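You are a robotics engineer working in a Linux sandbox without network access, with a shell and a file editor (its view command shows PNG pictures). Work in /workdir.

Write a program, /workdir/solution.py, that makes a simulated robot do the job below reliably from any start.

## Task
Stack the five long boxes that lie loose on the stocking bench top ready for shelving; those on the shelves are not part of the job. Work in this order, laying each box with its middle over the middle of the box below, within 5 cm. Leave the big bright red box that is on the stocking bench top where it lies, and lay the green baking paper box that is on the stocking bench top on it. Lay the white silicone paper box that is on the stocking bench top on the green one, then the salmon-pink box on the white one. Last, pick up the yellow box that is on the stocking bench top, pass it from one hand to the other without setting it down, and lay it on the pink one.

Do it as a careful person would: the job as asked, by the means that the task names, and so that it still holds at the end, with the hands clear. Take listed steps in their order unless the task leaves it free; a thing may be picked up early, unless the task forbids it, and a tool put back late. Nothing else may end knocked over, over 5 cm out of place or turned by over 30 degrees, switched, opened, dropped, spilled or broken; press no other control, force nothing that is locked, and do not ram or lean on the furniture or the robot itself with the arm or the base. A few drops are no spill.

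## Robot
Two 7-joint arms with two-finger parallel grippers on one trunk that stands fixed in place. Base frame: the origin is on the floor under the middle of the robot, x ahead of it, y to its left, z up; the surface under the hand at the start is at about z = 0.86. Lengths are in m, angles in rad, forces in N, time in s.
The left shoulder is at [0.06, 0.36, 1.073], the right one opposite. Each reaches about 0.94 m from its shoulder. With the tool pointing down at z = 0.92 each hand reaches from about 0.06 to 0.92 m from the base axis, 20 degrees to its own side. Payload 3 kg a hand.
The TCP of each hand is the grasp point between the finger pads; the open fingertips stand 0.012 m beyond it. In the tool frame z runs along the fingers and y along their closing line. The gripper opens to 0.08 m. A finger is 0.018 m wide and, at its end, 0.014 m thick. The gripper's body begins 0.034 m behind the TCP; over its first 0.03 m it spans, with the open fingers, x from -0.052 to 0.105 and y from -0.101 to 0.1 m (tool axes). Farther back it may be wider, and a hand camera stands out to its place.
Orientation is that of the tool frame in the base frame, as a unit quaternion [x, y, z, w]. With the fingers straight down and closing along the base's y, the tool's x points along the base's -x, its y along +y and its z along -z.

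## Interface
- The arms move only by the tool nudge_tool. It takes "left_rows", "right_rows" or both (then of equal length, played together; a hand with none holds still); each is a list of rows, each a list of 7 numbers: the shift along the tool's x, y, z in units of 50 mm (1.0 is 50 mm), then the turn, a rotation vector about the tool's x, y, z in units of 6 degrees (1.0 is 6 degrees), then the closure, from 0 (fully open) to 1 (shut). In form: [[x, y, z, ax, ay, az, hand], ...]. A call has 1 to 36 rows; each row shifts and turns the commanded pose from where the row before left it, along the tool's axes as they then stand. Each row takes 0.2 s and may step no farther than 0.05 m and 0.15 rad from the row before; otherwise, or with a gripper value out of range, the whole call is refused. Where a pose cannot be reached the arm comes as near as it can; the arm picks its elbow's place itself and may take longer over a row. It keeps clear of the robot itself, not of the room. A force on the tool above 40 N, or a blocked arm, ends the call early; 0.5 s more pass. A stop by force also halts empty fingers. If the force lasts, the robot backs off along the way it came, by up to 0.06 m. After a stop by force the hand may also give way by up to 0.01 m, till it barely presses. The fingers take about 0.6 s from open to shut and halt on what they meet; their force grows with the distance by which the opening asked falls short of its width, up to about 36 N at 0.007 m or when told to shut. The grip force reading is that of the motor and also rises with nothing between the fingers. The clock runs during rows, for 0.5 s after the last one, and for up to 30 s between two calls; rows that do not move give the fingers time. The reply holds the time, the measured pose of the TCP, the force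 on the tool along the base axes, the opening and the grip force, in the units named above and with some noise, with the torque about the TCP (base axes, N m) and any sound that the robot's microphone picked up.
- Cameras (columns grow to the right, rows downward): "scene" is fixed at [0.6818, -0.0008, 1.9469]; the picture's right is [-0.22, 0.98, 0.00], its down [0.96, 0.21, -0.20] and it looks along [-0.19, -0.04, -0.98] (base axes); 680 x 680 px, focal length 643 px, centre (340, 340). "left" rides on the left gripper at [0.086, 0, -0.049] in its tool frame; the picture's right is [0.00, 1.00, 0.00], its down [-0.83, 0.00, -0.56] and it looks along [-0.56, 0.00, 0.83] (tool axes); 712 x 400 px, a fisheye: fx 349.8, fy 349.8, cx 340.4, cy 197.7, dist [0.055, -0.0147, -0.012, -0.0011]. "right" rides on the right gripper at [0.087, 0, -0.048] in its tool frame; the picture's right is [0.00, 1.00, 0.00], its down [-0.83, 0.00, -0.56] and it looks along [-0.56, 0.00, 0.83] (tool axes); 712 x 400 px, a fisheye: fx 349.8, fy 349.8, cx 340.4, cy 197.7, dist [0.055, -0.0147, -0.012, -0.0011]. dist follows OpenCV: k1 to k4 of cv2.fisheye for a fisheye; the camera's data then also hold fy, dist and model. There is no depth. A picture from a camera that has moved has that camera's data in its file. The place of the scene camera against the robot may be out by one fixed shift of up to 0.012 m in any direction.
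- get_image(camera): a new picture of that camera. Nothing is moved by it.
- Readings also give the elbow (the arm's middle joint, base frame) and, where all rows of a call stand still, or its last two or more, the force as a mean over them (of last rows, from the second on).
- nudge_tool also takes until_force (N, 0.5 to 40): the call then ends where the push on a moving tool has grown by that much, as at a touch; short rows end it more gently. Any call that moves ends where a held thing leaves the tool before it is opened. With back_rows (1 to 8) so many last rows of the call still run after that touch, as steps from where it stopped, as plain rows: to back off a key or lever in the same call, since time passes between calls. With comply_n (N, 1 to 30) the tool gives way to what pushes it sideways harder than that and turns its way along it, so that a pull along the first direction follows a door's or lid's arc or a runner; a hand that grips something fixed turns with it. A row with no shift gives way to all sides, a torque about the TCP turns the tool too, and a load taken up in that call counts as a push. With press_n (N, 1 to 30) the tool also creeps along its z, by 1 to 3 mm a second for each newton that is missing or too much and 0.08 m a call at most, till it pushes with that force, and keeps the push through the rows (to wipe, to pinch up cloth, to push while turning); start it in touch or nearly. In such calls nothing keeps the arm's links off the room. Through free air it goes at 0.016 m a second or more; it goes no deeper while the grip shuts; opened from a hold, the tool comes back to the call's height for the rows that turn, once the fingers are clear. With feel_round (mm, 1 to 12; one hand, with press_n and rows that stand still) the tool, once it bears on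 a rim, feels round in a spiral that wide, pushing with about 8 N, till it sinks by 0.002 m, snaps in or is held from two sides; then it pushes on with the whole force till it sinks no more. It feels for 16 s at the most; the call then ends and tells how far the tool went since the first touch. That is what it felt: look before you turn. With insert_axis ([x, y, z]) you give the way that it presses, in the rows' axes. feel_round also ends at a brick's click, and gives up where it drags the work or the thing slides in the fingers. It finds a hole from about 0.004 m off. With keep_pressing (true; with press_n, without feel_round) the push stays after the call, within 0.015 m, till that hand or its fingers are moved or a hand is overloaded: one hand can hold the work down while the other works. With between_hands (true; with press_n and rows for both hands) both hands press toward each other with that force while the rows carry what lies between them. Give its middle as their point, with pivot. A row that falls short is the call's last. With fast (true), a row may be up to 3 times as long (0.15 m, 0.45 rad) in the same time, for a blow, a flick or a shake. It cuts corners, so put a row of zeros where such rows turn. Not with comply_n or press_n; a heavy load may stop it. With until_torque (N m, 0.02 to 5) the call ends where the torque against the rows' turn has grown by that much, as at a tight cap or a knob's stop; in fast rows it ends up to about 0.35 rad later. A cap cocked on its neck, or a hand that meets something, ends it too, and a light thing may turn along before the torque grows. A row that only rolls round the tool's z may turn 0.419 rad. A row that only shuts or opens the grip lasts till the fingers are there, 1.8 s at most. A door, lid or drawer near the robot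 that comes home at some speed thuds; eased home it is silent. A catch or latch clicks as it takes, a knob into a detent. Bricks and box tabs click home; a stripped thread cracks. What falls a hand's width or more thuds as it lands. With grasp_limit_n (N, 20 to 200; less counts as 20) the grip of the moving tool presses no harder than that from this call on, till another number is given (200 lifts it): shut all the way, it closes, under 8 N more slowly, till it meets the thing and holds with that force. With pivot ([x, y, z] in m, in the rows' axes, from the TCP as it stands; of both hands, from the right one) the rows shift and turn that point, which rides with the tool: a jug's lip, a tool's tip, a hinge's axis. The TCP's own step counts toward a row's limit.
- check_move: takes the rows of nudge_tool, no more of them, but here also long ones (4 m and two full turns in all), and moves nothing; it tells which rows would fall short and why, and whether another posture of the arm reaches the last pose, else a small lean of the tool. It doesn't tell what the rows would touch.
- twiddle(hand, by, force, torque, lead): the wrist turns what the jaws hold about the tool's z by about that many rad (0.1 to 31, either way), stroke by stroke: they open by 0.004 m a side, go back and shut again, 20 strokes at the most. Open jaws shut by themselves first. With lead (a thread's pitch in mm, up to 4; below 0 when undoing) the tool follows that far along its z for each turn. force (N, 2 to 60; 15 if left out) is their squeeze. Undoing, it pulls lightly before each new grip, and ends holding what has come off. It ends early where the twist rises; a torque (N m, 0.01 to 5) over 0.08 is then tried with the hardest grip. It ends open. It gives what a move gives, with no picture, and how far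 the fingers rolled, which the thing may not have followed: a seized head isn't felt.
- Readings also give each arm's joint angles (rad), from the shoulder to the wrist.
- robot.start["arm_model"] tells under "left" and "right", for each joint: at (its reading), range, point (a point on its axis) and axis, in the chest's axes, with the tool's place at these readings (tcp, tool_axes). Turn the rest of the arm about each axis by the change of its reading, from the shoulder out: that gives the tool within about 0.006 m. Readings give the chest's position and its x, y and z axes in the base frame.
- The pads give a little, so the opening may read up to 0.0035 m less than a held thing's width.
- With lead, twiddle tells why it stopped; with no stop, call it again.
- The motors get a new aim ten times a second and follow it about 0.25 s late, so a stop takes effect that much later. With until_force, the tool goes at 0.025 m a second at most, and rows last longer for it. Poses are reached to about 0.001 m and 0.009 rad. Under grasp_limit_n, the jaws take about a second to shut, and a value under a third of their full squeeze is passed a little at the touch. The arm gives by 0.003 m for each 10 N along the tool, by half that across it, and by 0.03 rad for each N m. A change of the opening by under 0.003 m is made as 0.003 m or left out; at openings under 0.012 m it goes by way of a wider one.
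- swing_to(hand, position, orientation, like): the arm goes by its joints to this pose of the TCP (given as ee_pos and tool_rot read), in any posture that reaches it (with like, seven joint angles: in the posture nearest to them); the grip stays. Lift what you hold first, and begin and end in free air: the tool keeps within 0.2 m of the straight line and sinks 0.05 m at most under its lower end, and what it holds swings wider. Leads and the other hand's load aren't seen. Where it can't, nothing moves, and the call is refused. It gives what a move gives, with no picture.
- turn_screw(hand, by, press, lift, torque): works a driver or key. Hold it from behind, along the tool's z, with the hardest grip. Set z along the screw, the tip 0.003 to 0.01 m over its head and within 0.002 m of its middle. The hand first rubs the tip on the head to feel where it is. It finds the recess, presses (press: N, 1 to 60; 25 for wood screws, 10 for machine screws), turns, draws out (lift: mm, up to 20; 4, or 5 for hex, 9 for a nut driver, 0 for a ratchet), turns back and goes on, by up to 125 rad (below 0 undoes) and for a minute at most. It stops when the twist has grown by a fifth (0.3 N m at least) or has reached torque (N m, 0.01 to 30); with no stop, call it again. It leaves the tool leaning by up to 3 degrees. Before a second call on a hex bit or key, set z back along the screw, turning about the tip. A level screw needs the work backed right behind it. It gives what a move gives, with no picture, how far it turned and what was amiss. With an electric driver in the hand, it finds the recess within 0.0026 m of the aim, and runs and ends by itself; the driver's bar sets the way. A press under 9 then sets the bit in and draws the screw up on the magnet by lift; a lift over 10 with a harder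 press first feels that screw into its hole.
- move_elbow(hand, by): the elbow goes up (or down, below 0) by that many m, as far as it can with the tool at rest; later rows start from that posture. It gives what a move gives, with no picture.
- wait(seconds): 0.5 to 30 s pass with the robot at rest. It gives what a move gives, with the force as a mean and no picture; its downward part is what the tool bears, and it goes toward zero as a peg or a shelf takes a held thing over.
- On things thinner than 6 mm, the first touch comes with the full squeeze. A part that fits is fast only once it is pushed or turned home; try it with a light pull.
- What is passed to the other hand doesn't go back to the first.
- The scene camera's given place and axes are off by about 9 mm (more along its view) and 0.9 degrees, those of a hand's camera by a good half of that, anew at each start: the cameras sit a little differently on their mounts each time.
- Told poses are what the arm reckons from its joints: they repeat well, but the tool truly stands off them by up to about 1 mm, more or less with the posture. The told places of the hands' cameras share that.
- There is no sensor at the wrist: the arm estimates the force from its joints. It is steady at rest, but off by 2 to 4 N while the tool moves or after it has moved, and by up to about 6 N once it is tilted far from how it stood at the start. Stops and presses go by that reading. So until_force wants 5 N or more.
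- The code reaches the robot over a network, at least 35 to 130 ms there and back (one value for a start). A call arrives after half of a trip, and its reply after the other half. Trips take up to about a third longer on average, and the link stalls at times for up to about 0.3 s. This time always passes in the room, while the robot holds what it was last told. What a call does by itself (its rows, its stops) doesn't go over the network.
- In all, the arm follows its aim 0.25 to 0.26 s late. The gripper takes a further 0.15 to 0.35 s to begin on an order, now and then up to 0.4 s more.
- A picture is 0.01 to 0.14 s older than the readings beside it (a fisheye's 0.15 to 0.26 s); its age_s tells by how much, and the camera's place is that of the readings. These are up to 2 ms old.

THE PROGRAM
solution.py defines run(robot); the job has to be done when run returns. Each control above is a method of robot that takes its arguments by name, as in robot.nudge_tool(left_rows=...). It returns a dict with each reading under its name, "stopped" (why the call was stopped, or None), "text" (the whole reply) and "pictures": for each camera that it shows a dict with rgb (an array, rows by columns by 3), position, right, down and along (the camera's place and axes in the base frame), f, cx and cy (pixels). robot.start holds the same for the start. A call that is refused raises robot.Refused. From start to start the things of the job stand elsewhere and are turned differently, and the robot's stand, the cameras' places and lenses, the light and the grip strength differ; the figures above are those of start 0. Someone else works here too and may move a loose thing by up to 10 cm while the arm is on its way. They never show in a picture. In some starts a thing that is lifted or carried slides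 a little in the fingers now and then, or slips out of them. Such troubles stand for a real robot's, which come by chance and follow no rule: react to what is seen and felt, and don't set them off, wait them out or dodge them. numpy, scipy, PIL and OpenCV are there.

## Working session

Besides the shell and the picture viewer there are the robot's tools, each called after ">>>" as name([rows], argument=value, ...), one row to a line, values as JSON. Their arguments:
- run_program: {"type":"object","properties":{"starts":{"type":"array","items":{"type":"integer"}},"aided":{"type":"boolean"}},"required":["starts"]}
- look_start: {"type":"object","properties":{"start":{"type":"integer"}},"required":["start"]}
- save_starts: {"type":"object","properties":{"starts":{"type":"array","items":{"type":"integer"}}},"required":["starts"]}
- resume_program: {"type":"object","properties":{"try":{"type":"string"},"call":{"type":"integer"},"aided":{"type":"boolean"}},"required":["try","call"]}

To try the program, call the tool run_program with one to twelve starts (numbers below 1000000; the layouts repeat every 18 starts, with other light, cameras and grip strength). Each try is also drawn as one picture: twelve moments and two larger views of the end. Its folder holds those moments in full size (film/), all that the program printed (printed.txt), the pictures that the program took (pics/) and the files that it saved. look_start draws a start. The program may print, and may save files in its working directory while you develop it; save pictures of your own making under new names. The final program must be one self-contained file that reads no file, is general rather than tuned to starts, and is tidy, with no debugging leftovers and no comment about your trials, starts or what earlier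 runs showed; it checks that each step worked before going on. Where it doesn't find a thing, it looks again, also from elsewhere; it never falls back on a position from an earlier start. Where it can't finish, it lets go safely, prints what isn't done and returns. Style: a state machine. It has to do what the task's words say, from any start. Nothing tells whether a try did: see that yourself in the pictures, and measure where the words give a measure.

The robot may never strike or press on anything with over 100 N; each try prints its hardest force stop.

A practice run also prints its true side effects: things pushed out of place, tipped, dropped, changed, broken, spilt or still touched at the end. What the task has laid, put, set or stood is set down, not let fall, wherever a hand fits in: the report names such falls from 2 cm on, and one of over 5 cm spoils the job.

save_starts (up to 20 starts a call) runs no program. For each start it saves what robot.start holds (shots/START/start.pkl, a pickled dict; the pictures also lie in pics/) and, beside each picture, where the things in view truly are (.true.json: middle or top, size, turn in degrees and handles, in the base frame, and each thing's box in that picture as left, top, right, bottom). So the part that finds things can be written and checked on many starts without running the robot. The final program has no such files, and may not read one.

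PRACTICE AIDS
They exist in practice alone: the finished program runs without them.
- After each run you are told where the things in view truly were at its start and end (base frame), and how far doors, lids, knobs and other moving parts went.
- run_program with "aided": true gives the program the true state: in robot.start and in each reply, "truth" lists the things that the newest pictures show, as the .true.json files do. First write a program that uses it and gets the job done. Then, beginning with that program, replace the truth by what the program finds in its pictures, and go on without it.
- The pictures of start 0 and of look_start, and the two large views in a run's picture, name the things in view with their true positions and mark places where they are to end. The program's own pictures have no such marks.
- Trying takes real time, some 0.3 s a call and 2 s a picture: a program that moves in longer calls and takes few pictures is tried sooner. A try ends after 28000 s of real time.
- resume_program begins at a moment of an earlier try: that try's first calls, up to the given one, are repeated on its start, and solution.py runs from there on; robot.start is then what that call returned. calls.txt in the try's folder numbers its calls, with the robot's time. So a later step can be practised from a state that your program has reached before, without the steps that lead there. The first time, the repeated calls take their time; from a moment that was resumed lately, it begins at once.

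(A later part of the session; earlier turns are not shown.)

>>> run_program(starts=[300,301,302,303,304,305,306,307,308,309,310,311])

```text
start 300: the program ran to its end; ended at 166 s after 105 calls; force stops 0; side effects: none; picture: runs/034_start300/film.png
truly, at the start (base frame, m): baking paper box middle [0.407, -0.368, 0.889], turned 73.0 degrees; zip bag box middle [0.543, -0.29, 0.891], turned -90.0 degrees; silicone paper box middle [0.726, -0.367, 0.885], turned -85.0 degrees; kitchen foil box middle [0.655, 0.08, 0.888], turned -90.0 degrees; cling film box middle [0.434, 0.182, 0.885], turned 48.0 degrees; front carton flap middle [0.794, 0.055, 1.007], turned to 128.0 degrees (shut 0.0, open 150.0); delivery note middle [0.61, 0.27, 0.86], turned -94.0 degrees; rubber stamp middle [0.73, 0.265, 0.899], turned -82.0 degrees
truly, at the end (base frame, m): baking paper box middle [0.543, -0.291, 0.951], turned 90.0 degrees; zip bag box middle [0.543, -0.29, 0.891], turned -90.0 degrees; silicone paper box middle [0.542, -0.291, 1.004], turned -91.0 degrees; kitchen foil box middle [0.54, -0.29, 1.057], turned -91.0 degrees; cling film box middle [0.538, -0.29, 1.109], turned 90.0 degrees; sponge middle [0.42, 0.55, 0.876]; ink pad middle [0.42, 0.4, 0.868], turned -90.0 degrees; kitchen scale middle [0.655, 0.605, 0.869], turned 0.0 degrees
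truly, parts that move: front carton flap turns from 0 (shut) to 150 (open) degrees: 128 at the start, 128 to 128 on the way, 128 at the end; right carton flap turns from 0 (shut) to 150 (open) degrees: 112 at the start, 112 to 112 on the way, 112 at the end; left carton flap turns from 0 (shut) to 150 (open) degrees: 108 at the start, 108 to 108 on the way, 108 at the end; clear key slides from 0 (shut) to 4 (open) mm: -0 at the start, -0 to -0 on the way, -0 at the end; print key slides from 0 (shut) to 4 (open) mm: -0 at the start, -0 to -0 on the way, -0 at the end; kitchen scale tare button slides from 0 (shut) to 2 (open) mm: -0 at the start, -0 to -0 on the way, -0 at the end; station power switch turns from -12 (shut) to 12 (open) degrees: 12 at the start, 12 to 12 on the way, 12 at the end
[166s] The five boxes are stacked.

start 301: the program ran to its end; ended at 222 s after 133 calls; force stops 0; side effects: none; picture: runs/034_start301/film.png
truly, at the start (base frame, m): baking paper box middle [0.51, -0.288, 0.889], turned -71.0 degrees; zip bag box middle [0.643, -0.14, 0.891], turned -90.0 degrees; silicone paper box middle [0.802, -0.197, 0.885], turned -117.0 degrees; kitchen foil box middle [0.755, 0.23, 0.888], turned -90.0 degrees; cling film box middle [0.59, 0.307, 0.885], turned -76.0 degrees; front carton flap middle [0.894, 0.205, 1.007], turned to 128.0 degrees (shut 0.0, open 150.0); delivery note middle [0.71, 0.42, 0.86], turned -94.0 degrees
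truly, at the end (base frame, m): baking paper box middle [0.641, -0.139, 0.951], turned -90.0 degrees; zip bag box middle [0.643, -0.14, 0.891], turned -90.0 degrees; silicone paper box middle [0.639, -0.14, 1.004], turned -89.0 degrees; kitchen foil box middle [0.639, -0.139, 1.057], turned -89.0 degrees; cling film box middle [0.638, -0.14, 1.109], turned -89.0 degrees; ink pad middle [0.52, 0.55, 0.868], turned -90.0 degrees; sponge middle [0.52, 0.7, 0.876]
truly, parts that move: front carton flap turns from 0 (shut) to 150 (open) degrees: 128 at the start, 128 to 128 on the way, 128 at the end; right cupboard door turns from 0 (shut) to 105 (open) degrees: 0 at the start, 0 to 0 on the way, 0 at the end; right carton flap turns from 0 (shut) to 150 (open) degrees: 112 at the start, 112 to 112 on the way, 112 at the end; left carton flap turns from 0 (shut) to 150 (open) degrees: 108 at the start, 108 to 108 on the way, 108 at the end; clear key slides from 0 (shut) to 4 (open) mm: -0 at the start, -0 to -0 on the way, -0 at the end; station power switch turns from -12 (shut) to 12 (open) degrees: 12 at the start, 12 to 12 on the way, 12 at the end; print key slides from 0 (shut) to 4 (open) mm: -0 at the start, -0 to -0 on the way, -0 at the end
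[57s] Setback in aim: the right hand did not get there: stopped in row 4 (right hand): the held thing left the tool; the commanded pose 
[179s] Setback in aim: the right hand did not get there: stopped in row 18 (right hand): the held thing left the tool; the commanded pose
[222s] The five boxes are stacked.

start 302: the program ran to its end; ended at 203 s after 124 calls; force stops 0; side effects: none; picture: runs/034_start302/film.png
truly, at the start (base frame, m): baking paper box middle [0.536, -0.255, 0.889], turned -89.0 degrees; zip bag box middle [0.702, -0.31, 0.891], turned 82.0 degrees; silicone paper box middle [0.862, -0.361, 0.885], turned -84.0 degrees; kitchen foil box middle [0.805, 0.13, 0.888], turned -90.0 degrees; cling film box middle [0.685, 0.194, 0.885], turned 88.0 degrees; front carton flap middle [0.944, 0.105, 1.007], turned to 128.0 degrees (shut 0.0, open 150.0); delivery note middle [0.76, 0.32, 0.86], turned -94.0 degrees; ink pad middle [0.57, 0.45, 0.868], turned -90.0 degrees; rubber stamp middle [0.88, 0.315, 0.899], turned -82.0 degrees
truly, at the end (base frame, m): baking paper box middle [0.702, -0.31, 0.95], turned -98.0 degrees; zip bag box middle [0.702, -0.31, 0.891], turned 82.0 degrees; silicone paper box middle [0.699, -0.312, 1.004], turned -98.0 degrees; kitchen foil box middle [0.698, -0.312, 1.057], turned -98.0 degrees; cling film box middle [0.697, -0.308, 1.109], turned 82.0 degrees; sponge middle [0.57, 0.6, 0.876]; ink pad middle [0.57, 0.45, 0.868], turned -90.0 degrees
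truly, parts that move: front carton flap turns from 0 (shut) to 150 (open) degrees: 128 at the start, 128 to 128 on the way, 128 at the end; right cupboard door turns from 0 (shut) to 105 (open) degrees: 0 at the start, 0 to 0 on the way, 0 at the end; right carton flap turns from 0 (shut) to 150 (open) degrees: 112 at the start, 112 to 112 on the way, 112 at the end; left carton flap turns from 0 (shut) to 150 (open) degrees: 108 at the start, 108 to 108 on the way, 108 at the end; clear key slides from 0 (shut) to 4 (open) mm: -0 at the start, -0 to -0 on the way, -0 at the end; print key slides from 0 (shut) to 4 (open) mm: -0 at the start, -0 to -0 on the way, -0 at the end; station power switch turns from -12 (shut) to 12 (open) degrees: 12 at the start, 12 to 12 on the way, 12 at the end
[203s] The five boxes are stacked.

start 303: the program ran to its end; ended at 352 s after 209 calls; force stops 0; side effects: none; picture: runs/034_start303/film.png
truly, at the start (base frame, m): baking paper box middle [0.491, -0.325, 0.889], turned 86.0 degrees; zip bag box middle [0.658, -0.383, 0.891], turned -86.0 degrees; silicone paper box middle [0.749, -0.221, 0.885], turned 93.0 degrees; kitchen foil box middle [0.705, 0.13, 0.888], turned -90.0 degrees; cling film box middle [0.451, 0.153, 0.885], turned -99.0 degrees; front carton flap middle [0.844, 0.105, 1.007], turned to 128.0 degrees (shut 0.0, open 150.0); delivery note middle [0.66, 0.32, 0.86], turned -94.0 degrees
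truly, at the end (base frame, m): baking paper box middle [0.659, -0.383, 0.95], turned 94.0 degrees; zip bag box middle [0.658, -0.383, 0.891], turned -86.0 degrees; silicone paper box middle [0.66, -0.383, 1.004], turned 94.0 degrees; kitchen foil box middle [0.661, -0.384, 1.057], turned -86.0 degrees; cling film box middle [0.662, -0.382, 1.109], turned -86.0 degrees; sponge middle [0.47, 0.6, 0.876]; ink pad middle [0.47, 0.45, 0.868], turned -90.0 degrees
truly, parts that move: front carton flap turns from 0 (shut) to 150 (open) degrees: 128 at the start, 128 to 128 on the way, 128 at the end; right carton flap turns from 0 (shut) to 150 (open) degrees: 112 at the start, 112 to 112 on the way, 112 at the end; top bench drawer slides from 0 (shut) to 400 (open) mm: 0 at the start, 0 to 0 on the way, 0 at the end; clear key slides from 0 (shut) to 4 (open) mm: -0 at the start, -0 to -0 on the way, -0 at the end; left carton flap turns from 0 (shut) to 150 (open) degrees: 108 at the start, 108 to 108 on the way, 108 at the end
[64s] Setback in lay: the right hand did not get there: stopped in row 7 (right hand): the held thing left the tool; the commanded pose 
[87s] Setback in aim: the right hand did not get there: stopped in row 7 (right hand): the held thing left the tool; the commanded pose 
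[142s] Setback in aim: the right hand did not get there: stopped in row 20 (right hand): the held thing left the tool; the commanded pose
[164s] Setback in aim: the right hand did not get there: stopped in row 6 (right hand): the held thing left the tool; the commanded pose 
[219s] Setback in aim: the right hand did not get there: stopped in row 11 (right hand): the held thing left the tool; the commanded pose
[310s] Setback in aim: the right hand did not get there: stopped in row 14 (right hand): the held thing left the tool; the commanded pose
[351s] The five boxes are stacked.

start 304: the program ran to its end; ended at 182 s after 105 calls; force stops 0; side effects: none; picture: runs/034_start304/film.png
truly, at the start (base frame, m): baking paper box middle [0.41, -0.116, 0.889], turned -90.0 degrees; zip bag box middle [0.524, -0.139, 0.891], turned 99.0 degrees; silicone paper box middle [0.694, -0.262, 0.885], turned 74.0 degrees; kitchen foil box middle [0.655, 0.23, 0.888], turned -90.0 degrees; cling film box middle [0.445, 0.262, 0.885], turned -63.0 degrees; front carton flap middle [0.794, 0.205, 1.007], turned to 128.0 degrees (shut 0.0, open 150.0); right carton flap middle [0.905, 0.031, 1.01], turned to 112.0 degrees (shut 0.0, open 150.0); handle bag roll middle [0.879, 0.207, 0.935], turned -90.0 degrees; handle bag roll middle [0.852, 0.207, 0.89], turned -90.0 degrees; delivery note middle [0.61, 0.42, 0.86], turned -94.0 degrees; rubber stamp middle [0.73, 0.415, 0.899], turned -82.0 degrees; open carton middle [0.905, 0.205, 0.916], turned -90.0 degrees; handle bag roll middle [0.931, 0.205, 0.935], turned -90.0 degrees; left carton flap middle [0.905, 0.376, 1.011], turned to 108.0 degrees (shut 0.0, open 150.0)
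truly, at the end (base frame, m): baking paper box middle [0.524, -0.14, 0.951], turned -81.0 degrees; zip bag box middle [0.524, -0.139, 0.891], turned 99.0 degrees; silicone paper box middle [0.524, -0.14, 1.004], turned 99.0 degrees; kitchen foil box middle [0.526, -0.139, 1.057], turned -81.0 degrees; cling film box middle [0.526, -0.139, 1.109], turned -81.0 degrees; ink pad middle [0.42, 0.55, 0.868], turned -90.0 degrees; sponge middle [0.42, 0.7, 0.876]; delivery note middle [0.613, 0.42, 0.86], turned -94.0 degrees
truly, parts that move: front carton flap turns from 0 (shut) to 150 (open) degrees: 128 at the start, 128 to 128 on the way, 128 at the end; right carton flap turns from 0 (shut) to 150 (open) degrees: 112 at the start, 112 to 112 on the way, 112 at the end; left carton flap turns from 0 (shut) to 150 (open) degrees: 108 at the start, 108 to 108 on the way, 108 at the end; back carton flap turns from 0 (shut) to 150 (open) degrees: 102 at the start, 102 to 102 on the way, 102 at the end; clear key slides from 0 (shut) to 4 (open) mm: -0 at the start, -0 to -0 on the way, -0 at the end; print key slides from 0 (shut) to 4 (open) mm: -0 at the start, -0 to -0 on the way, -0 at the end; station power switch turns from -12 (shut) to 12 (open) degrees: 12 at the start, 12 to 12 on the way, 12 at the end
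[182s] The five boxes are stacked.

start 305: the program ran to its end; ended at 194 s after 119 calls; force stops 0; side effects: none; picture: runs/034_start305/film.png
truly, at the start (base frame, m): baking paper box middle [0.392, -0.181, 0.889], turned 79.0 degrees; zip bag box middle [0.587, -0.253, 0.891], turned 105.0 degrees; silicone paper box middle [0.74, -0.195, 0.885], turned -78.0 degrees; kitchen foil box middle [0.655, 0.23, 0.888], turned -90.0 degrees; cling film box middle [0.469, 0.269, 0.885], turned -79.0 degrees; front carton flap middle [0.794, 0.205, 1.007], turned to 128.0 degrees (shut 0.0, open 150.0); handle bag roll middle [0.879, 0.207, 0.935], turned -90.0 degrees; left carton flap middle [0.905, 0.376, 1.011], turned to 108.0 degrees (shut 0.0, open 150.0); rubber stamp middle [0.73, 0.415, 0.899], turned -82.0 degrees; handle bag roll middle [0.852, 0.207, 0.89], turned -90.0 degrees; right carton flap middle [0.905, 0.031, 1.01], turned to 112.0 degrees (shut 0.0, open 150.0); delivery note middle [0.61, 0.42, 0.86], turned -94.0 degrees; handle bag roll middle [0.931, 0.205, 0.935], turned -90.0 degrees; open carton middle [0.905, 0.205, 0.916], turned -90.0 degrees; handle bag roll middle [0.905, 0.205, 0.89], turned -90.0 degrees; back carton flap middle [1.0, 0.205, 1.016], turned to 102.0 degrees (shut 0.0, open 150.0)
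truly, at the end (base frame, m): baking paper box middle [0.588, -0.253, 0.95], turned 105.0 degrees; zip bag box middle [0.587, -0.253, 0.891], turned 105.0 degrees; silicone paper box middle [0.586, -0.251, 1.004], turned -75.0 degrees; kitchen foil box middle [0.588, -0.249, 1.056], turned -75.0 degrees; cling film box middle [0.588, -0.249, 1.109], turned -75.0 degrees; ink pad middle [0.42, 0.55, 0.868], turned -90.0 degrees; sponge middle [0.42, 0.7, 0.876]
truly, parts that move: front carton flap turns from 0 (shut) to 150 (open) degrees: 128 at the start, 128 to 128 on the way, 128 at the end; left carton flap turns from 0 (shut) to 150 (open) degrees: 108 at the start, 108 to 108 on the way, 108 at the end; right carton flap turns from 0 (shut) to 150 (open) degrees: 112 at the start, 112 to 112 on the way, 112 at the end; back carton flap turns from 0 (shut) to 150 (open) degrees: 102 at the start, 102 to 102 on the way, 102 at the end; clear key slides from 0 (shut) to 4 (open) mm: -0 at the start, -0 to -0 on the way, -0 at the end; print key slides from 0 (shut) to 4 (open) mm: -0 at the start, -0 to -0 on the way, -0 at the end; station power switch turns from -12 (shut) to 12 (open) degrees: 12 at the start, 12 to 12 on the way, 12 at the end
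[153s] Setback in aim: the right hand did not get there: stopped in row 27 (right hand): the held thing left the tool; the commanded pose
[194s] The five boxes are stacked.

start 306: the program ran to its end; ended at 283 s after 173 calls; force stops 0; side effects: none; picture: runs/034_start306/film.png
truly, at the start (base frame, m): baking paper box middle [0.465, -0.147, 0.889], turned -93.0 degrees; zip bag box middle [0.67, -0.251, 0.891], turned 78.0 degrees; silicone paper box middle [0.832, -0.12, 0.885], turned -97.0 degrees; kitchen foil box middle [0.755, 0.23, 0.888], turned -90.0 degrees; cling film box middle [0.525, 0.251, 0.885], turned 77.0 degrees; front carton flap middle [0.894, 0.205, 1.007], turned to 128.0 degrees (shut 0.0, open 150.0); delivery note middle [0.71, 0.42, 0.86], turned -94.0 degrees; rubber stamp middle [0.83, 0.415, 0.899], turned -82.0 degrees
truly, at the end (base frame, m): baking paper box middle [0.672, -0.251, 0.951], turned -101.0 degrees; zip bag box middle [0.67, -0.251, 0.891], turned 78.0 degrees; silicone paper box middle [0.673, -0.25, 1.004], turned -101.0 degrees; kitchen foil box middle [0.672, -0.249, 1.057], turned -102.0 degrees; cling film box middle [0.673, -0.253, 1.109], turned 78.0 degrees; ink pad middle [0.52, 0.55, 0.868], turned -90.0 degrees; sponge middle [0.52, 0.7, 0.876]
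truly, parts that move: front carton flap turns from 0 (shut) to 150 (open) degrees: 128 at the start, 128 to 128.1 on the way, 128.1 at the end; right carton flap turns from 0 (shut) to 150 (open) degrees: 112 at the start, 112 to 112 on the way, 112 at the end; right cupboard door turns from 0 (shut) to 105 (open) degrees: 0 at the start, 0 to 0 on the way, 0 at the end; left carton flap turns from 0 (shut) to 150 (open) degrees: 108 at the start, 108 to 108 on the way, 108 at the end; clear key slides from 0 (shut) to 4 (open) mm: -0 at the start, -0 to -0 on the way, -0 at the end; print key slides from 0 (shut) to 4 (open) mm: -0 at the start, -0 to -0 on the way, -0 at the end
[59s] Setback in aim: the right hand did not get there: stopped in row 7 (right hand): the held thing left the tool; the commanded pose 
[216s] Setback in grasp: the yellow box sat badly in the fingers
[282s] The five boxes are stacked.

start 307: the program ran to its end; ended at 211 s after 124 calls; force stops 0; side effects: none; picture: runs/034_start307/film.png
truly, at the start (base frame, m): baking paper box middle [0.413, -0.263, 0.889], turned -94.0 degrees; zip bag box middle [0.566, -0.36, 0.891], turned 94.0 degrees; silicone paper box middle [0.709, -0.268, 0.885], turned -87.0 degrees; kitchen foil box middle [0.705, 0.18, 0.888], turned -90.0 degrees; cling film box middle [0.467, 0.108, 0.885], turned 6.0 degrees; front carton flap middle [0.844, 0.155, 1.007], turned to 128.0 degrees (shut 0.0, open 150.0); delivery note middle [0.66, 0.37, 0.86], turned -94.0 degrees; rubber stamp middle [0.78, 0.365, 0.899], turned -82.0 degrees; handle bag roll middle [0.929, 0.157, 0.935], turned -90.0 degrees; handle bag roll middle [0.902, 0.157, 0.89], turned -90.0 degrees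; right carton flap middle [0.955, -0.019, 1.01], turned to 112.0 degrees (shut 0.0, open 150.0); left carton flap middle [0.955, 0.326, 1.011], turned to 108.0 degrees (shut 0.0, open 150.0); open carton middle [0.955, 0.155, 0.916], turned -90.0 degrees; handle bag roll middle [0.981, 0.155, 0.935], turned -90.0 degrees
truly, at the end (base frame, m): baking paper box middle [0.567, -0.359, 0.951], turned -86.0 degrees; zip bag box middle [0.566, -0.36, 0.891], turned 94.0 degrees; silicone paper box middle [0.568, -0.36, 1.004], turned -86.0 degrees; kitchen foil box middle [0.569, -0.359, 1.057], turned -86.0 degrees; cling film box middle [0.567, -0.349, 1.109], turned 94.0 degrees; sponge middle [0.47, 0.65, 0.876]; ink pad middle [0.47, 0.5, 0.868], turned -90.0 degrees
truly, parts that move: front carton flap turns from 0 (shut) to 150 (open) degrees: 128 at the start, 128 to 128 on the way, 128 at the end; right carton flap turns from 0 (shut) to 150 (open) degrees: 112 at the start, 112 to 112 on the way, 112 at the end; left carton flap turns from 0 (shut) to 150 (open) degrees: 108 at the start, 108 to 108 on the way, 108 at the end; clear key slides from 0 (shut) to 4 (open) mm: -0 at the start, -0 to -0 on the way, -0 at the end; back carton flap turns from 0 (shut) to 150 (open) degrees: 102 at the start, 102 to 102 on the way, 102 at the end; station power switch turns from -12 (shut) to 12 (open) degrees: 12 at the start, 12 to 12 on the way, 12 at the end
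[211s] The five boxes are stacked.

start 308: the program ran to its end; ended at 222 s after 118 calls; force stops 0; side effects: note was pushed out of place; picture: runs/034_start308/film.png
truly, at the start (base frame, m): baking paper box middle [0.528, 0.048, 0.889], turned 3.0 degrees; zip bag box middle [0.591, -0.198, 0.891], turned 102.0 degrees; silicone paper box middle [0.78, -0.118, 0.885], turned -88.0 degrees; kitchen foil box middle [0.705, 0.28, 0.888], turned -90.0 degrees; cling film box middle [0.509, 0.205, 0.885], turned -29.0 degrees; front carton flap middle [0.844, 0.255, 1.007], turned to 128.0 degrees (shut 0.0, open 150.0); delivery note middle [0.66, 0.47, 0.86], turned -94.0 degrees; rubber stamp middle [0.78, 0.465, 0.899], turned -82.0 degrees; ink pad middle [0.47, 0.6, 0.868], turned -90.0 degrees
truly, at the end (base frame, m): baking paper box middle [0.591, -0.198, 0.951], turned -78.0 degrees; zip bag box middle [0.591, -0.198, 0.891], turned 102.0 degrees; silicone paper box middle [0.591, -0.197, 1.004], turned -78.0 degrees; kitchen foil box middle [0.59, -0.193, 1.057], turned -78.0 degrees; cling film box middle [0.59, -0.193, 1.109], turned -78.0 degrees; ink pad middle [0.47, 0.6, 0.868], turned -90.0 degrees; sponge middle [0.47, 0.75, 0.876]
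truly, parts that move: front carton flap turns from 0 (shut) to 150 (open) degrees: 128 at the start, 128 to 128 on the way, 128 at the end; right carton flap turns from 0 (shut) to 150 (open) degrees: 112 at the start, 112 to 112 on the way, 112 at the end; left carton flap turns from 0 (shut) to 150 (open) degrees: 108 at the start, 108 to 108 on the way, 108 at the end; back carton flap turns from 0 (shut) to 150 (open) degrees: 102 at the start, 102 to 102 on the way, 102 at the end; clear key slides from 0 (shut) to 4 (open) mm: -0 at the start, -0 to -0 on the way, -0 at the end
[222s] The five boxes are stacked.

start 309: the program ran to its end; ended at 239 s after 141 calls; force stops 0; side effects: none; picture: runs/034_start309/film.png
truly, at the start (base frame, m): baking paper box middle [0.487, -0.232, 0.889], turned -66.0 degrees; zip bag box middle [0.684, -0.181, 0.891], turned 88.0 degrees; silicone paper box middle [0.79, -0.2, 0.885], turned -90.0 degrees; kitchen foil box middle [0.755, 0.18, 0.888], turned -90.0 degrees; cling film box middle [0.499, 0.217, 0.885], turned 107.0 degrees; front carton flap middle [0.894, 0.155, 1.007], turned to 128.0 degrees (shut 0.0, open 150.0); delivery note middle [0.71, 0.37, 0.86], turned -94.0 degrees; rubber stamp middle [0.83, 0.365, 0.899], turned -82.0 degrees; left carton flap middle [1.005, 0.326, 1.011], turned to 108.0 degrees (shut 0.0, open 150.0); handle bag roll middle [0.979, 0.157, 0.935], turned -90.0 degrees; handle bag roll middle [0.952, 0.157, 0.89], turned -90.0 degrees; clear key middle [0.893, 0.454, 0.901], slid to -0.0 (shut 0.0, open 0.004); right carton flap middle [1.005, -0.019, 1.01], turned to 112.0 degrees (shut 0.0, open 150.0)
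truly, at the end (base frame, m): baking paper box middle [0.685, -0.181, 0.95], turned -92.0 degrees; zip bag box middle [0.684, -0.181, 0.891], turned 88.0 degrees; silicone paper box middle [0.687, -0.18, 1.004], turned -92.0 degrees; kitchen foil box middle [0.686, -0.178, 1.057], turned -92.0 degrees; cling film box middle [0.687, -0.178, 1.109], turned 88.0 degrees; ink pad middle [0.52, 0.5, 0.868], turned -90.0 degrees
truly, parts that move: front carton flap turns from 0 (shut) to 150 (open) degrees: 128 at the start, 128 to 128 on the way, 128 at the end; left carton flap turns from 0 (shut) to 150 (open) degrees: 108 at the start, 108 to 108 on the way, 108 at the end; clear key slides from 0 (shut) to 4 (open) mm: -0 at the start, -0 to -0 on the way, -0 at the end; right carton flap turns from 0 (shut) to 150 (open) degrees: 112 at the start, 112 to 112 on the way, 112 at the end; right cupboard door turns from 0 (shut) to 105 (open) degrees: 0 at the start, 0 to 0 on the way, 0 at the end
[239s] The five boxes are stacked.

start 310: the program ran to its end; ended at 200 s after 115 calls; force stops 0; side effects: none; picture: runs/034_start310/film.png
truly, at the start (base frame, m): baking paper box middle [0.506, -0.39, 0.889], turned -89.0 degrees; zip bag box middle [0.672, -0.485, 0.891], turned 98.0 degrees; silicone paper box middle [0.8, -0.183, 0.885], turned -88.0 degrees; kitchen foil box middle [0.705, 0.08, 0.888], turned -90.0 degrees; cling film box middle [0.413, 0.172, 0.885], turned -95.0 degrees
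truly, at the end (base frame, m): baking paper box middle [0.675, -0.483, 0.951], turned -82.0 degrees; zip bag box middle [0.672, -0.485, 0.891], turned 98.0 degrees; silicone paper box middle [0.675, -0.484, 1.004], turned -82.0 degrees; kitchen foil box middle [0.675, -0.483, 1.057], turned -82.0 degrees; cling film box middle [0.675, -0.482, 1.109], turned -82.0 degrees; sponge middle [0.47, 0.55, 0.876]; ink pad middle [0.47, 0.4, 0.868], turned -90.0 degrees
truly, parts that move: front carton flap turns from 0 (shut) to 150 (open) degrees: 128 at the start, 128 to 128.1 on the way, 128.1 at the end; left carton flap turns from 0 (shut) to 150 (open) degrees: 108 at the start, 108 to 108 on the way, 108 at the end; right carton flap turns from 0 (shut) to 150 (open) degrees: 112 at the start, 112 to 112 on the way, 112 at the end; back carton flap turns from 0 (shut) to 150 (open) degrees: 102 at the start, 102 to 102 on the way, 102 at the end; clear key slides from 0 (shut) to 4 (open) mm: -0 at the start, -0 to -0 on the way, -0 at the end
[200s] The five boxes are stacked.

start 311: the program ran to its end; ended at 199 s after 123 calls; force stops 0; side effects: none; picture: runs/034_start311/film.png
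truly, at the start (base frame, m): baking paper box middle [0.447, -0.324, 0.889], turned 110.0 degrees; zip bag box middle [0.593, -0.29, 0.891], turned -90.0 degrees; silicone paper box middle [0.759, -0.269, 0.885], turned 89.0 degrees; kitchen foil box middle [0.705, 0.08, 0.888], turned -90.0 degrees; cling film box middle [0.498, 0.028, 0.885], turned -40.0 degrees; front carton flap middle [0.844, 0.055, 1.007], turned to 128.0 degrees (shut 0.0, open 150.0); rubber stamp middle [0.78, 0.265, 0.899], turned -82.0 degrees; delivery note middle [0.66, 0.27, 0.86], turned -94.0 degrees; left carton flap middle [0.955, 0.226, 1.011], turned to 108.0 degrees (shut 0.0, open 150.0); handle bag roll middle [0.981, 0.055, 0.935], turned -90.0 degrees; open carton middle [0.955, 0.055, 0.916], turned -90.0 degrees; right carton flap middle [0.955, -0.119, 1.01], turned to 112.0 degrees (shut 0.0, open 150.0); clear key middle [0.843, 0.354, 0.901], slid to -0.0 (shut 0.0, open 0.004); back carton flap middle [1.05, 0.055, 1.016], turned to 102.0 degrees (shut 0.0, open 150.0); station power switch middle [0.883, 0.381, 0.901], turned to 12.0 degrees (shut -12.0, open 12.0); print key middle [0.843, 0.412, 0.901], slid to -0.0 (shut 0.0, open 0.004)
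truly, at the end (base frame, m): baking paper box middle [0.594, -0.289, 0.95], turned 90.0 degrees; zip bag box middle [0.593, -0.29, 0.891], turned -90.0 degrees; silicone paper box middle [0.595, -0.289, 1.004], turned 90.0 degrees; kitchen foil box middle [0.597, -0.288, 1.056], turned -90.0 degrees; cling film box middle [0.597, -0.288, 1.109], turned -90.0 degrees; ink pad middle [0.47, 0.4, 0.868], turned -90.0 degrees
truly, parts that move: front carton flap turns from 0 (shut) to 150 (open) degrees: 128 at the start, 128 to 128.1 on the way, 128.1 at the end; left carton flap turns from 0 (shut) to 150 (open) degrees: 108 at the start, 108 to 108 on the way, 108 at the end; right carton flap turns from 0 (shut) to 150 (open) degrees: 112 at the start, 112 to 112 on the way, 112 at the end; clear key slides from 0 (shut) to 4 (open) mm: -0 at the start, -0 to -0 on the way, -0 at the end; back carton flap turns from 0 (shut) to 150 (open) degrees: 102 at the start, 102 to 102 on the way, 102 at the end; station power switch turns from -12 (shut) to 12 (open) degrees: 12 at the start, 12 to 12 on the way, 12 at the end; print key slides from 0 (shut) to 4 (open) mm: -0 at the start, -0 to -0 on the way, -0 at the end
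[92s] Setback in grasp: the pink box sat badly in the fingers
[199s] The five boxes are stacked.
```

```bash
cd /workdir; ls runs/034_start308 runs/034_start308/film runs/034_start308/pics | head -120; cat runs/034_start308/log.txt | head -150
```

```text
runs/034_start308:
calls.pkl
calls.txt
film
film.png
log.txt
pics
printed.txt
solution.py

runs/034_start308/film:
00_0s.png
01_20s.png
02_37s.png
03_51s.png
04_66s.png
05_83s.png
06_105s.png
07_132s.png
08_146s.png
09_169s.png
10_204s.png
11_222s.png

runs/034_start308/pics:
000_left.json
000_left.png
000_right.json
000_right.png
000_scene.json
000_scene.png
004_scene.json
004_scene.png
005_right.json
005_right.png
006_left.json
006_left.png
009_right.json
009_right.png
011_right.json
011_right.png
016_scene.json
016_scene.png
017_right.json
017_right.png
020_scene.json
020_scene.png
021_right.json
021_right.png
023_right.json
023_right.png
027_scene.json
027_scene.png
032_right.json
032_right.png
034_right.json
034_right.png
037_right.json
037_right.png
042_scene.json
042_scene.png
043_right.json
043_right.png
045_scene.json
045_scene.png
046_right.json
046_right.png
048_right.json
048_right.png
052_scene.json
052_scene.png
057_right.json
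057_right.png
061_left.json
061_left.png
073_left.json
073_left.png
077_right.json
077_right.png
079_right.json
079_right.png
084_scene.json
084_scene.png
085_right.json
085_right.png
087_scene.json
087_scene.png
088_right.json
088_right.png
090_right.json
090_right.png
094_scene.json
094_scene.png
098_right.json
098_right.png
102_left.json
102_left.png
104_left.json
104_left.png
109_scene.json
109_scene.png
110_left.json
110_left.png
115_right.json
115_right.png
124_left.json
124_left.png
128_scene.json
128_scene.png
129_right.json
129_right.png
131_right.json
131_right.png
134_scene.json
134_scene.png
138_right.json
138_right.png
140_scene.json
140_scene.png
survey    t7 call5 cpu5.8 r(0.591,-0.198,0.891,-78,0.0) g(0.528,0.048,0.889,3,0.0) y(0.509,0.206,0.885,-29,0.0) p(0.706,0.281,0.887,90,0.0) w(0.780,-0.119,0.885,-88,0.0) cam {'scene': [5.8, 3.0, 7.1, -0.5, -0.8, -0.2], 'right': [-5.6, 2.8, -1.5, 0.2, 0.1, 0.0], 'left': [1.4, -1.3, -1.5, 0.3, 0.2, 0.6]}
plan      t7 call5 cpu1.9 green right stack c3.2 grip[1.0, 0.0, 0.019, 0.08, 0.0, 0.0] goal [ 0.591 -0.198  0.951] -78 meet None
sight     t20 call7 cpu1.1 g(0.526,0.048,0.889,3,0.0)
grasp     t30 call14 cpu0.4 held g(0.527,0.049,0.920,3,0.2) F16.6 q[0.84, 0.384, -0.127, 1.937, 0.065, 0.826, -2.519]
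aim       t37 call17 cpu1.3 held g(0.434,-0.232,0.990,-78,0.3) F16.5 q[0.625, -0.377, -0.298, 2.653, -0.134, 0.857, -1.349]
   stop call 21 stopped in row 8 (right hand): the force on the tool changed by as much as was asked; the  at [0.5901, -0.1966, 0.9585] F [1.2, 1.3, -3.0]
lay       t49 call24 cpu0.4 g(0.590,-0.199,0.951,-78,0.0)
verify    t51 call26 cpu0.1 g(0.591,-0.198,0.951,-78,0.0)
plan      t51 call26 cpu1.8 white right stack c0.8 grip[1.0, 0.0, 0.023, 0.08, 0.0, 0.0] goal [ 0.591 -0.198  1.005] -78 meet None
sight     t55 call28 cpu1.0 w(0.780,-0.117,0.885,-88,0.0)
grasp     t66 call35 cpu0.4 held w(0.780,-0.118,0.918,-88,0.7) F16.0 q[0.483, 0.864, -0.244, 1.175, 0.209, 1.131, -1.375]
aim       t70 call38 cpu0.6 held w(0.747,-0.166,1.042,-78,0.4) F16.5 q[0.482, 0.571, -0.276, 1.346, 0.148, 1.248, -1.578]
   stop call 42 stopped in row 8 (right hand): the force on the tool changed by as much as was asked; the  at [0.5908, -0.1968, 1.0066] F [1.0, 1.0, -0.9]
lay       t82 call45 cpu0.4 w(0.591,-0.198,1.005,-78,0.0)
verify    t83 call47 cpu0.1 w(0.591,-0.194,1.005,-78,0.0)
plan      t83 call47 cpu1.5 pink left pull c5.6 press1,0,0 by [-0.  -0.2  0. ]
sight     t92 call50 cpu0.7 p(0.705,0.281,0.887,90,0.0)
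   stop call 52 stopped in row 8 (left hand): the force on the tool changed by as much as was asked; the c at [0.7135, 0.2789, 0.9273] F [-0.1, 0.7, 0.5]
pull      t110 call57 cpu0.0 p(0.705,0.081,0.887,90,0.0)
verify    t112 call59 cpu0.1 p(0.705,0.083,0.887,90,0.0)
plan      t112 call59 cpu0.1 pink right stack c2.5 grip[-1.0, 0.03, 0.023, 0.08, 0.0, 0.0] goal [ 0.591 -0.194  1.058] 102 meet None
sight     t121 call62 cpu0.7 p(0.705,0.084,0.887,90,0.0)
grasp     t132 call69 cpu0.3 held p(0.703,0.083,0.917,90,0.5) F17.0 q[0.628, 0.866, -0.089, 1.138, 0.073, 1.14, -1.031]
aim       t137 call72 cpu0.8 held p(0.747,-0.161,1.098,102,0.2) F16.6 q[0.325, 0.539, -0.12, 1.223, 0.073, 1.382, -1.574]
   stop call 76 stopped in row 8 (right hand): the force on the tool changed by as much as was asked; the  at [0.5961, -0.2212, 1.0615] F [1.4, 0.5, -0.2]
lay       t150 call79 cpu0.4 p(0.591,-0.194,1.058,102,0.0)
verify    t152 call81 cpu0.1 p(0.590,-0.193,1.058,102,0.0)
plan      t152 call81 cpu0.1 yellow left stack c4.0 grip[-1.0, 0.047, 0.018, 0.08, 14.0, 0.0] goal [ 0.59  -0.193  1.11 ] -78 meet [0.5  0.24 0.96]
sight     t158 call84 cpu0.6 y(0.509,0.205,0.885,-29,0.0)
grasp     t169 call91 cpu0.2 held y(0.508,0.205,0.913,-28,0.6) F18.6 q[0.349, -0.143, -0.023, 2.779, 0.171, 0.274, -0.328]
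pass_over t196 call104 cpu0.2 held y(0.499,0.237,0.950,-90,0.6) F16.8 q[0.663, 0.539, 0.251, 1.682, 0.038, 0.761, -0.731]
aim       t204 call107 cpu0.8 held y(0.432,-0.223,1.149,-78,0.3) F17.5 q[0.302, -0.529, -0.129, 2.384, 0.161, 1.29, -1.635]
   stop call 111 stopped in row 10 (right hand): the force on the tool changed by as much as was asked; the at [0.5986, -0.2326, 1.1088] F [0.6, 0.4, -0.2]
lay       t216 call114 cpu0.4 y(0.590,-0.193,1.110,-78,0.0)
verify    t218 call116 cpu0.1 y(0.590,-0.194,1.110,-78,0.0)
plan      t218 call116 cpu0.0 y(0.590,-0.194,1.110,-78,0.0)
survey    t222 call118 cpu0.3 r(0.590,-0.199,0.891,-78,0.0) g(0.591,-0.198,0.951,-78,0.0) w(0.591,-0.194,1.005,-78,0.0) p(0.590,-0.193,1.058,102,0.0) y(0.590,-0.194,1.110,-78,0.0) cam {'scene': [9.1, 5.4, 7.0, -0.3, -1.0, -0.2], 'right': [-4.7, 1.8, -2.3, 0.1, 0.0, -0.0], 'left': [0.2, -2.2, -0.8, 0.2, 0.2, 0.6]}
plan      t222 call118 cpu0.0 y(0.590,-0.194,1.110,-78,0.0)
!! The five boxes are stacked.
```

View /workdir/runs/034_start308/film.png

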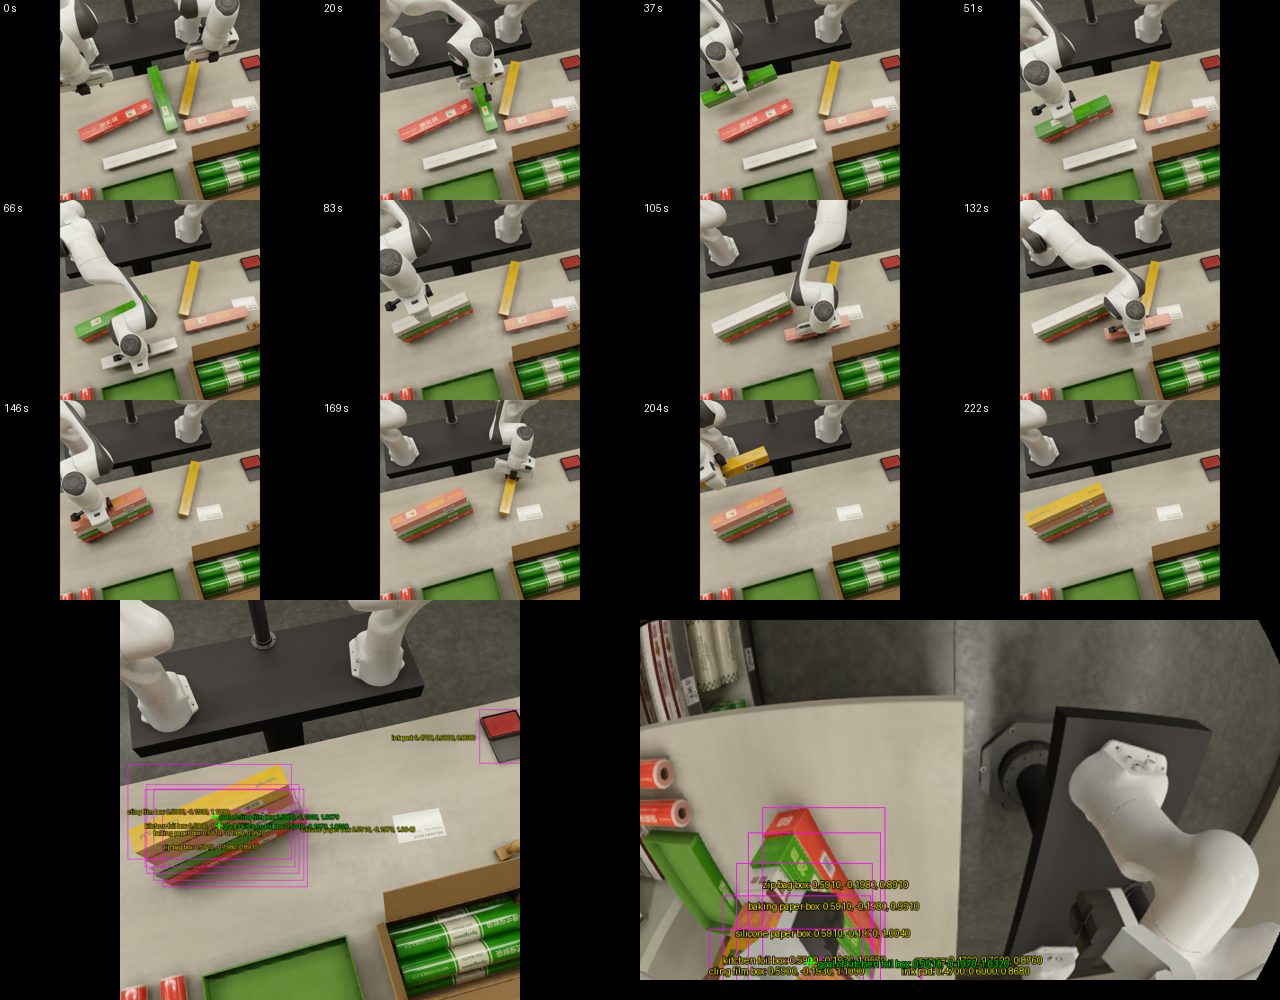

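```bash
cd /workdir; grep -H " pull c" runs/*/log.txt | sed 's#runs/##; s#/log.txt##' | cut -c1-150; echo; grep -H "pink .* stack c\|pink .* aside" runs/03[0-4]*/log.txt | sed 's#runs/##; s#/log.txt##' | awk '{print $1,$5,$6,$7,$8,$9,$10,$11,$12,$13,$14}' | head -80
```

```text
014_start15:plan      t224 call131 cpu2.5 yellow right pull c1.1 press-1,0,0 by [-0.04  0.02  0.  ]
015_start19:plan      t131 call80 cpu1.3 pink right pull c3.4 press1,-0.05,0 by [0.06 0.01 0.  ]
015_start23:plan      t157 call98 cpu2.3 yellow left pull c2.6 press-1,0,28 by [-0.08  0.    0.  ]
015_start24:plan      t164 call98 cpu2.1 yellow right pull c1.5 press-1,0,0 by [-0.05  0.03  0.  ]
015_start24:plan      t389 call237 cpu2.4 yellow right pull c1.9 press-1,0,15 by [-0.06 -0.    0.  ]
027_start27:plan      t377 call220 cpu1.6 yellow left pull c3.7 press-1,0,15 by [0.   0.16 0.  ]
027_start31:plan      t198 call113 cpu2.6 yellow right pull c2.0 press-1,0,15 by [-0.06 -0.    0.  ]
027_start31:plan      t219 call122 cpu2.4 yellow right pull c2.2 press-1,0,15 by [-0.06 -0.    0.  ]
027_start32:plan      t251 call145 cpu1.5 yellow right pull c1.2 press1,0,0 by [-0.03  0.03  0.  ]
028_start45:plan      t231 call141 cpu3.8 yellow right pull c3.1 press-1,0,0 by [ 0.02 -0.    0.  ]
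028_start45:plan      t369 call219 cpu3.0 yellow right pull c2.9 press-1,0,0 by [0.01 0.16 0.  ]
029_start72:plan      t332 call197 cpu2.3 yellow right pull c1.5 press1,0,0 by [-0.04  0.04  0.  ]
029_start81:plan      t37 call19 cpu1.8 green right pull c3.3 press1,0,0 by [-0.01 -0.14  0.  ]
029_start81:plan      t125 call66 cpu2.8 white right pull c2.6 press-1,0,28 by [ 0.07 -0.05  0.  ]
029_start81:plan      t216 call114 cpu3.2 pink right pull c2.0 press-1,0,15 by [ 0.05 -0.04  0.  ]
029_start81:plan      t238 call123 cpu3.1 pink right pull c2.0 press-1,0,15 by [ 0.05 -0.04  0.  ]
029_start81:plan      t541 call276 cpu2.8 yellow right pull c2.1 press1,0,0 by [ 0.02 -0.03  0.  ]
029_start83:plan      t220 call117 cpu2.2 yellow left pull c3.1 press-1,0,36 by [-0.08 -0.    0.  ]
029_start86:plan      t263 call146 cpu2.2 yellow right pull c1.2 press1,0,0 by [-0.03  0.02  0.  ]
031_start210:plan      t102 call61 cpu2.9 pink right pull c2.8 press1,0,15 by [ 0.07 -0.03  0.  ]
031_start230:plan      t110 call62 cpu1.2 pink left pull c1.4 press1,0,0 by [0.04 0.   0.  ]
032_start258:plan      t125 call81 cpu2.2 pink right pull c7.1 press1,0.05,28 by [-0.01  0.2   0.  ]
032_start258:plan      t153 call91 cpu2.0 pink right pull c4.4 press-1,-0.05,0 by [-0.    0.08  0.  ]
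032_start261:plan      t231 call127 cpu2.9 yellow right pull c2.5 press1,0,0 by [0.06 0.1  0.  ]
033_start281:plan      t42 call22 cpu3.4 green right pull c2.0 press1,0,0 by [-0.09  0.05  0.  ]
034_start308:plan      t83 call47 cpu1.5 pink left pull c5.6 press1,0,0 by [-0.  -0.2  0. ]
034_start310:plan      t8 call5 cpu2.9 pink left pull c1.5 press-1,0,0 by [-0.02  0.    0.  ]

030_start198:plan pink left aside c0.3 grip[-1.0, 0.0, 0.023, 0.08, 0.0, 0.0]
030_start198:plan pink right stack c0.6 grip[1.0, 0.0, 0.023, 0.08, 0.0, 0.0]
030_start199:plan pink left aside c0.6 grip[-1.0, 0.0, 0.019, 0.08, 0.0, 0.0]
030_start199:plan pink right stack c0.7 grip[1.0, 0.0, 0.023, 0.08, 0.0, 0.0]
030_start200:plan pink left stack c1.5 grip[-1.0, 0.02, 0.023, 0.08, 0.0, 0.0]
030_start201:plan pink left aside c0.0 grip[-1.0, 0.0, 0.023, 0.08, 0.0, 0.0]
030_start201:plan pink right stack c0.0 grip[1.0, 0.0, 0.023, 0.08, 0.0, 0.0]
030_start202:plan pink right stack c0.5 grip[1.0, 0.0, 0.023, 0.08, 0.0, 0.0]
030_start203:plan pink right stack c1.1 grip[1.0, 0.0, 0.023, 0.08, 0.0, 0.0]
030_start204:plan pink right stack c3.6 grip[1.0, 0.0, 0.023, 0.08, 0.0, 11.0]
030_start205:plan pink right stack c0.2 grip[1.0, 0.0, 0.023, 0.08, 0.0, 0.0]
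030_start206:plan pink left stack c1.1 grip[-1.0, 0.0, 0.023, 0.08, 0.0, 0.0]
030_start207:plan pink right stack c3.8 grip[1.0, 0.0, 0.023, 0.08, 0.0, 11.0]
030_start208:plan pink left stack c0.0 grip[-1.0, 0.0, 0.023, 0.08, 0.0, 0.0]
030_start209:plan pink left stack c0.0 grip[-1.0, 0.0, 0.023, 0.08, 0.0, 0.0]
031_start210:plan pink right stack c0.0 grip[1.0, 0.0, 0.023, 0.08, 0.0, 0.0]
031_start210:plan pink right stack c0.3 grip[1.0, 0.0, 0.023, 0.08, 0.0, 0.0]
031_start211:plan pink left stack c1.5 grip[-1.0, 0.02, 0.023, 0.08, 0.0, 0.0]
031_start212:plan pink left aside c0.7 grip[-1.0, 0.0, 0.023, 0.08, 0.0, 0.0]
031_start212:plan pink right stack c0.3 grip[1.0, 0.0, 0.023, 0.08, 0.0, 0.0]
031_start213:plan pink right stack c1.9 grip[1.0, 0.03, 0.023, 0.08, 0.0, 0.0]
031_start214:plan pink left stack c0.3 grip[1.0, 0.0, 0.023, 0.08, 0.0, 0.0]
031_start215:plan pink left stack c3.1 grip[-1.0, 0.038, 0.018, 0.08, 8.0, 0.0]
031_start228:plan pink right stack c0.0 grip[1.0, 0.0, 0.023, 0.08, 0.0, 0.0]
031_start229:plan pink left stack c1.4 grip[-1.0, 0.03, 0.023, 0.08, 0.0, 0.0]
031_start230:plan pink left aside c0.8 grip[1.0, 0.0, 0.023, 0.08, 0.0, 0.0]
031_start230:plan pink left aside c0.6 grip[-1.0, 0.0, 0.023, 0.08, 0.0, 0.0]
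031_start230:plan pink right stack c0.3 grip[1.0, 0.0, 0.023, 0.08, 0.0, 0.0]
031_start231:plan pink right stack c1.8 grip[1.0, 0.03, 0.023, 0.08, 0.0, 0.0]
031_start232:plan pink left stack c0.3 grip[1.0, 0.0, 0.023, 0.08, 0.0, 0.0]
031_start233:plan pink left stack c3.3 grip[-1.0, 0.038, 0.018, 0.08, 8.0, 0.0]
032_start252:plan pink left aside c0.3 grip[-1.0, 0.0, 0.023, 0.08, 0.0, 0.0]
032_start252:plan pink right stack c0.3 grip[1.0, 0.0, 0.023, 0.08, 0.0, 0.0]
032_start253:plan pink left aside c0.7 grip[-1.0, 0.0, 0.023, 0.08, 0.0, 0.0]
032_start253:plan pink right stack c0.5 grip[1.0, 0.0, 0.023, 0.08, 0.0, 0.0]
032_start254:plan pink left stack c1.4 grip[-1.0, 0.02, 0.023, 0.08, 0.0, 0.0]
032_start255:plan pink left aside c0.0 grip[-1.0, 0.0, 0.023, 0.08, 0.0, 0.0]
032_start255:plan pink right stack c0.0 grip[1.0, 0.0, 0.023, 0.08, 0.0, 0.0]
032_start256:plan pink right stack c0.5 grip[1.0, 0.0, 0.023, 0.08, 0.0, 0.0]
032_start257:plan pink right stack c1.2 grip[-1.0, 0.0, 0.019, 0.08, 0.0, 0.0]
032_start258:plan pink right stack c3.5 grip[1.0, 0.0, 0.023, 0.08, 0.0, 11.0]
032_start258:plan pink right stack c2.9 grip[1.0, -0.038, 0.018, 0.08, -8.0, 0.0]
032_start258:plan pink right stack c1.7 grip[-1.0, 0.0, 0.023, 0.08, 0.0, 0.0]
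032_start259:plan pink right stack c0.2 grip[1.0, 0.0, 0.023, 0.08, 0.0, 0.0]
032_start260:plan pink left stack c1.0 grip[1.0, 0.0, 0.023, 0.08, 0.0, 0.0]
032_start261:plan pink right stack c3.7 grip[1.0, 0.0, 0.023, 0.08, 0.0, 11.0]
032_start261:plan pink right aside c0.8 grip[1.0, 0.0, 0.023, 0.08, 0.0, 0.0]
032_start261:plan pink right stack c0.9 grip[1.0, 0.0, 0.023, 0.08, 0.0, 0.0]
032_start262:plan pink left stack c0.0 grip[-1.0, 0.0, 0.023, 0.08, 0.0, 0.0]
032_start263:plan pink left stack c0.4 grip[-1.0, 0.0, 0.023, 0.08, 0.0, 0.0]
033_start272:plan pink left stack c2.9 grip[-1.0, 0.02, 0.018, 0.08, 8.0, 0.0]
033_start272:plan pink right stack c0.1 grip[1.0, 0.0, 0.023, 0.08, 0.0, 0.0]
033_start274:plan pink right stack c0.5 grip[-1.0, 0.0, 0.023, 0.08, 0.0, 0.0]
033_start275:plan pink right stack c1.1 grip[1.0, 0.0, 0.019, 0.08, 0.0, 0.0]
033_start278:plan pink left stack c1.0 grip[-1.0, 0.0, 0.023, 0.08, 0.0, 0.0]
033_start278:plan pink left stack c1.0 grip[-1.0, 0.0, 0.023, 0.08, 0.0, 0.0]
033_start280:plan pink left stack c0.6 grip[-1.0, 0.02, 0.023, 0.08, 0.0, 0.0]
033_start281:plan pink left stack c0.0 grip[-1.0, 0.0, 0.023, 0.08, 0.0, 0.0]
033_start284:plan pink left aside c0.7 grip[-1.0, 0.0, 0.023, 0.08, 0.0, 0.0]
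033_start284:plan pink left aside c3.1 grip[-1.0, 0.0, 0.023, 0.08, 0.0, 5.0]
033_start284:plan pink left aside c0.8 grip[-1.0, 0.0, 0.023, 0.08, 0.0, 0.0]
033_start284:plan pink right stack c0.1 grip[1.0, 0.0, 0.023, 0.08, 0.0, 0.0]
033_start284:plan pink right stack c0.2 grip[1.0, 0.0, 0.023, 0.08, 0.0, 0.0]
033_start287:plan pink right stack c0.4 grip[1.0, 0.0, 0.023, 0.08, 0.0, 0.0]
033_start287:plan pink right stack c0.4 grip[1.0, 0.0, 0.023, 0.08, 0.0, 0.0]
033_start287:plan pink right stack c1.0 grip[1.0, 0.0, 0.023, 0.08, 0.0, 0.0]
033_start287:plan pink right stack c2.1 grip[1.0, 0.0, 0.023, 0.08, 0.0, 0.0]
034_start300:plan pink right stack c0.0 grip[1.0, 0.0, 0.023, 0.08, 0.0, 0.0]
034_start301:plan pink left stack c1.3 grip[-1.0, 0.03, 0.023, 0.08, 0.0, 0.0]
034_start302:plan pink left aside c1.0 grip[-1.0, 0.0, 0.023, 0.08, 0.0, 0.0]
034_start302:plan pink right stack c0.3 grip[1.0, 0.0, 0.023, 0.08, 0.0, 0.0]
034_start303:plan pink right stack c1.8 grip[1.0, 0.03, 0.023, 0.08, 0.0, 0.0]
034_start303:plan pink right stack c0.0 grip[1.0, 0.0, 0.023, 0.08, 0.0, 0.0]
034_start304:plan pink left stack c0.4 grip[-1.0, 0.0, 0.023, 0.08, 0.0, 0.0]
034_start305:plan pink left stack c3.4 grip[-1.0, 0.038, 0.018, 0.08, 8.0, 0.0]
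034_start306:plan pink left aside c0.5 grip[-1.0, 0.0, 0.023, 0.08, 0.0, 0.0]
034_start306:plan pink right stack c0.6 grip[1.0, 0.0, 0.023, 0.08, 0.0, 0.0]
034_start307:plan pink left aside c0.6 grip[1.0, 0.0, 0.019, 0.08, 0.0, 0.0]
034_start307:plan pink right stack c0.8 grip[-1.0, 0.02, 0.023, 0.08, 0.0, 0.0]
034_start308:plan pink right stack c2.5 grip[-1.0, 0.03, 0.023, 0.08, 0.0, 0.0]
```

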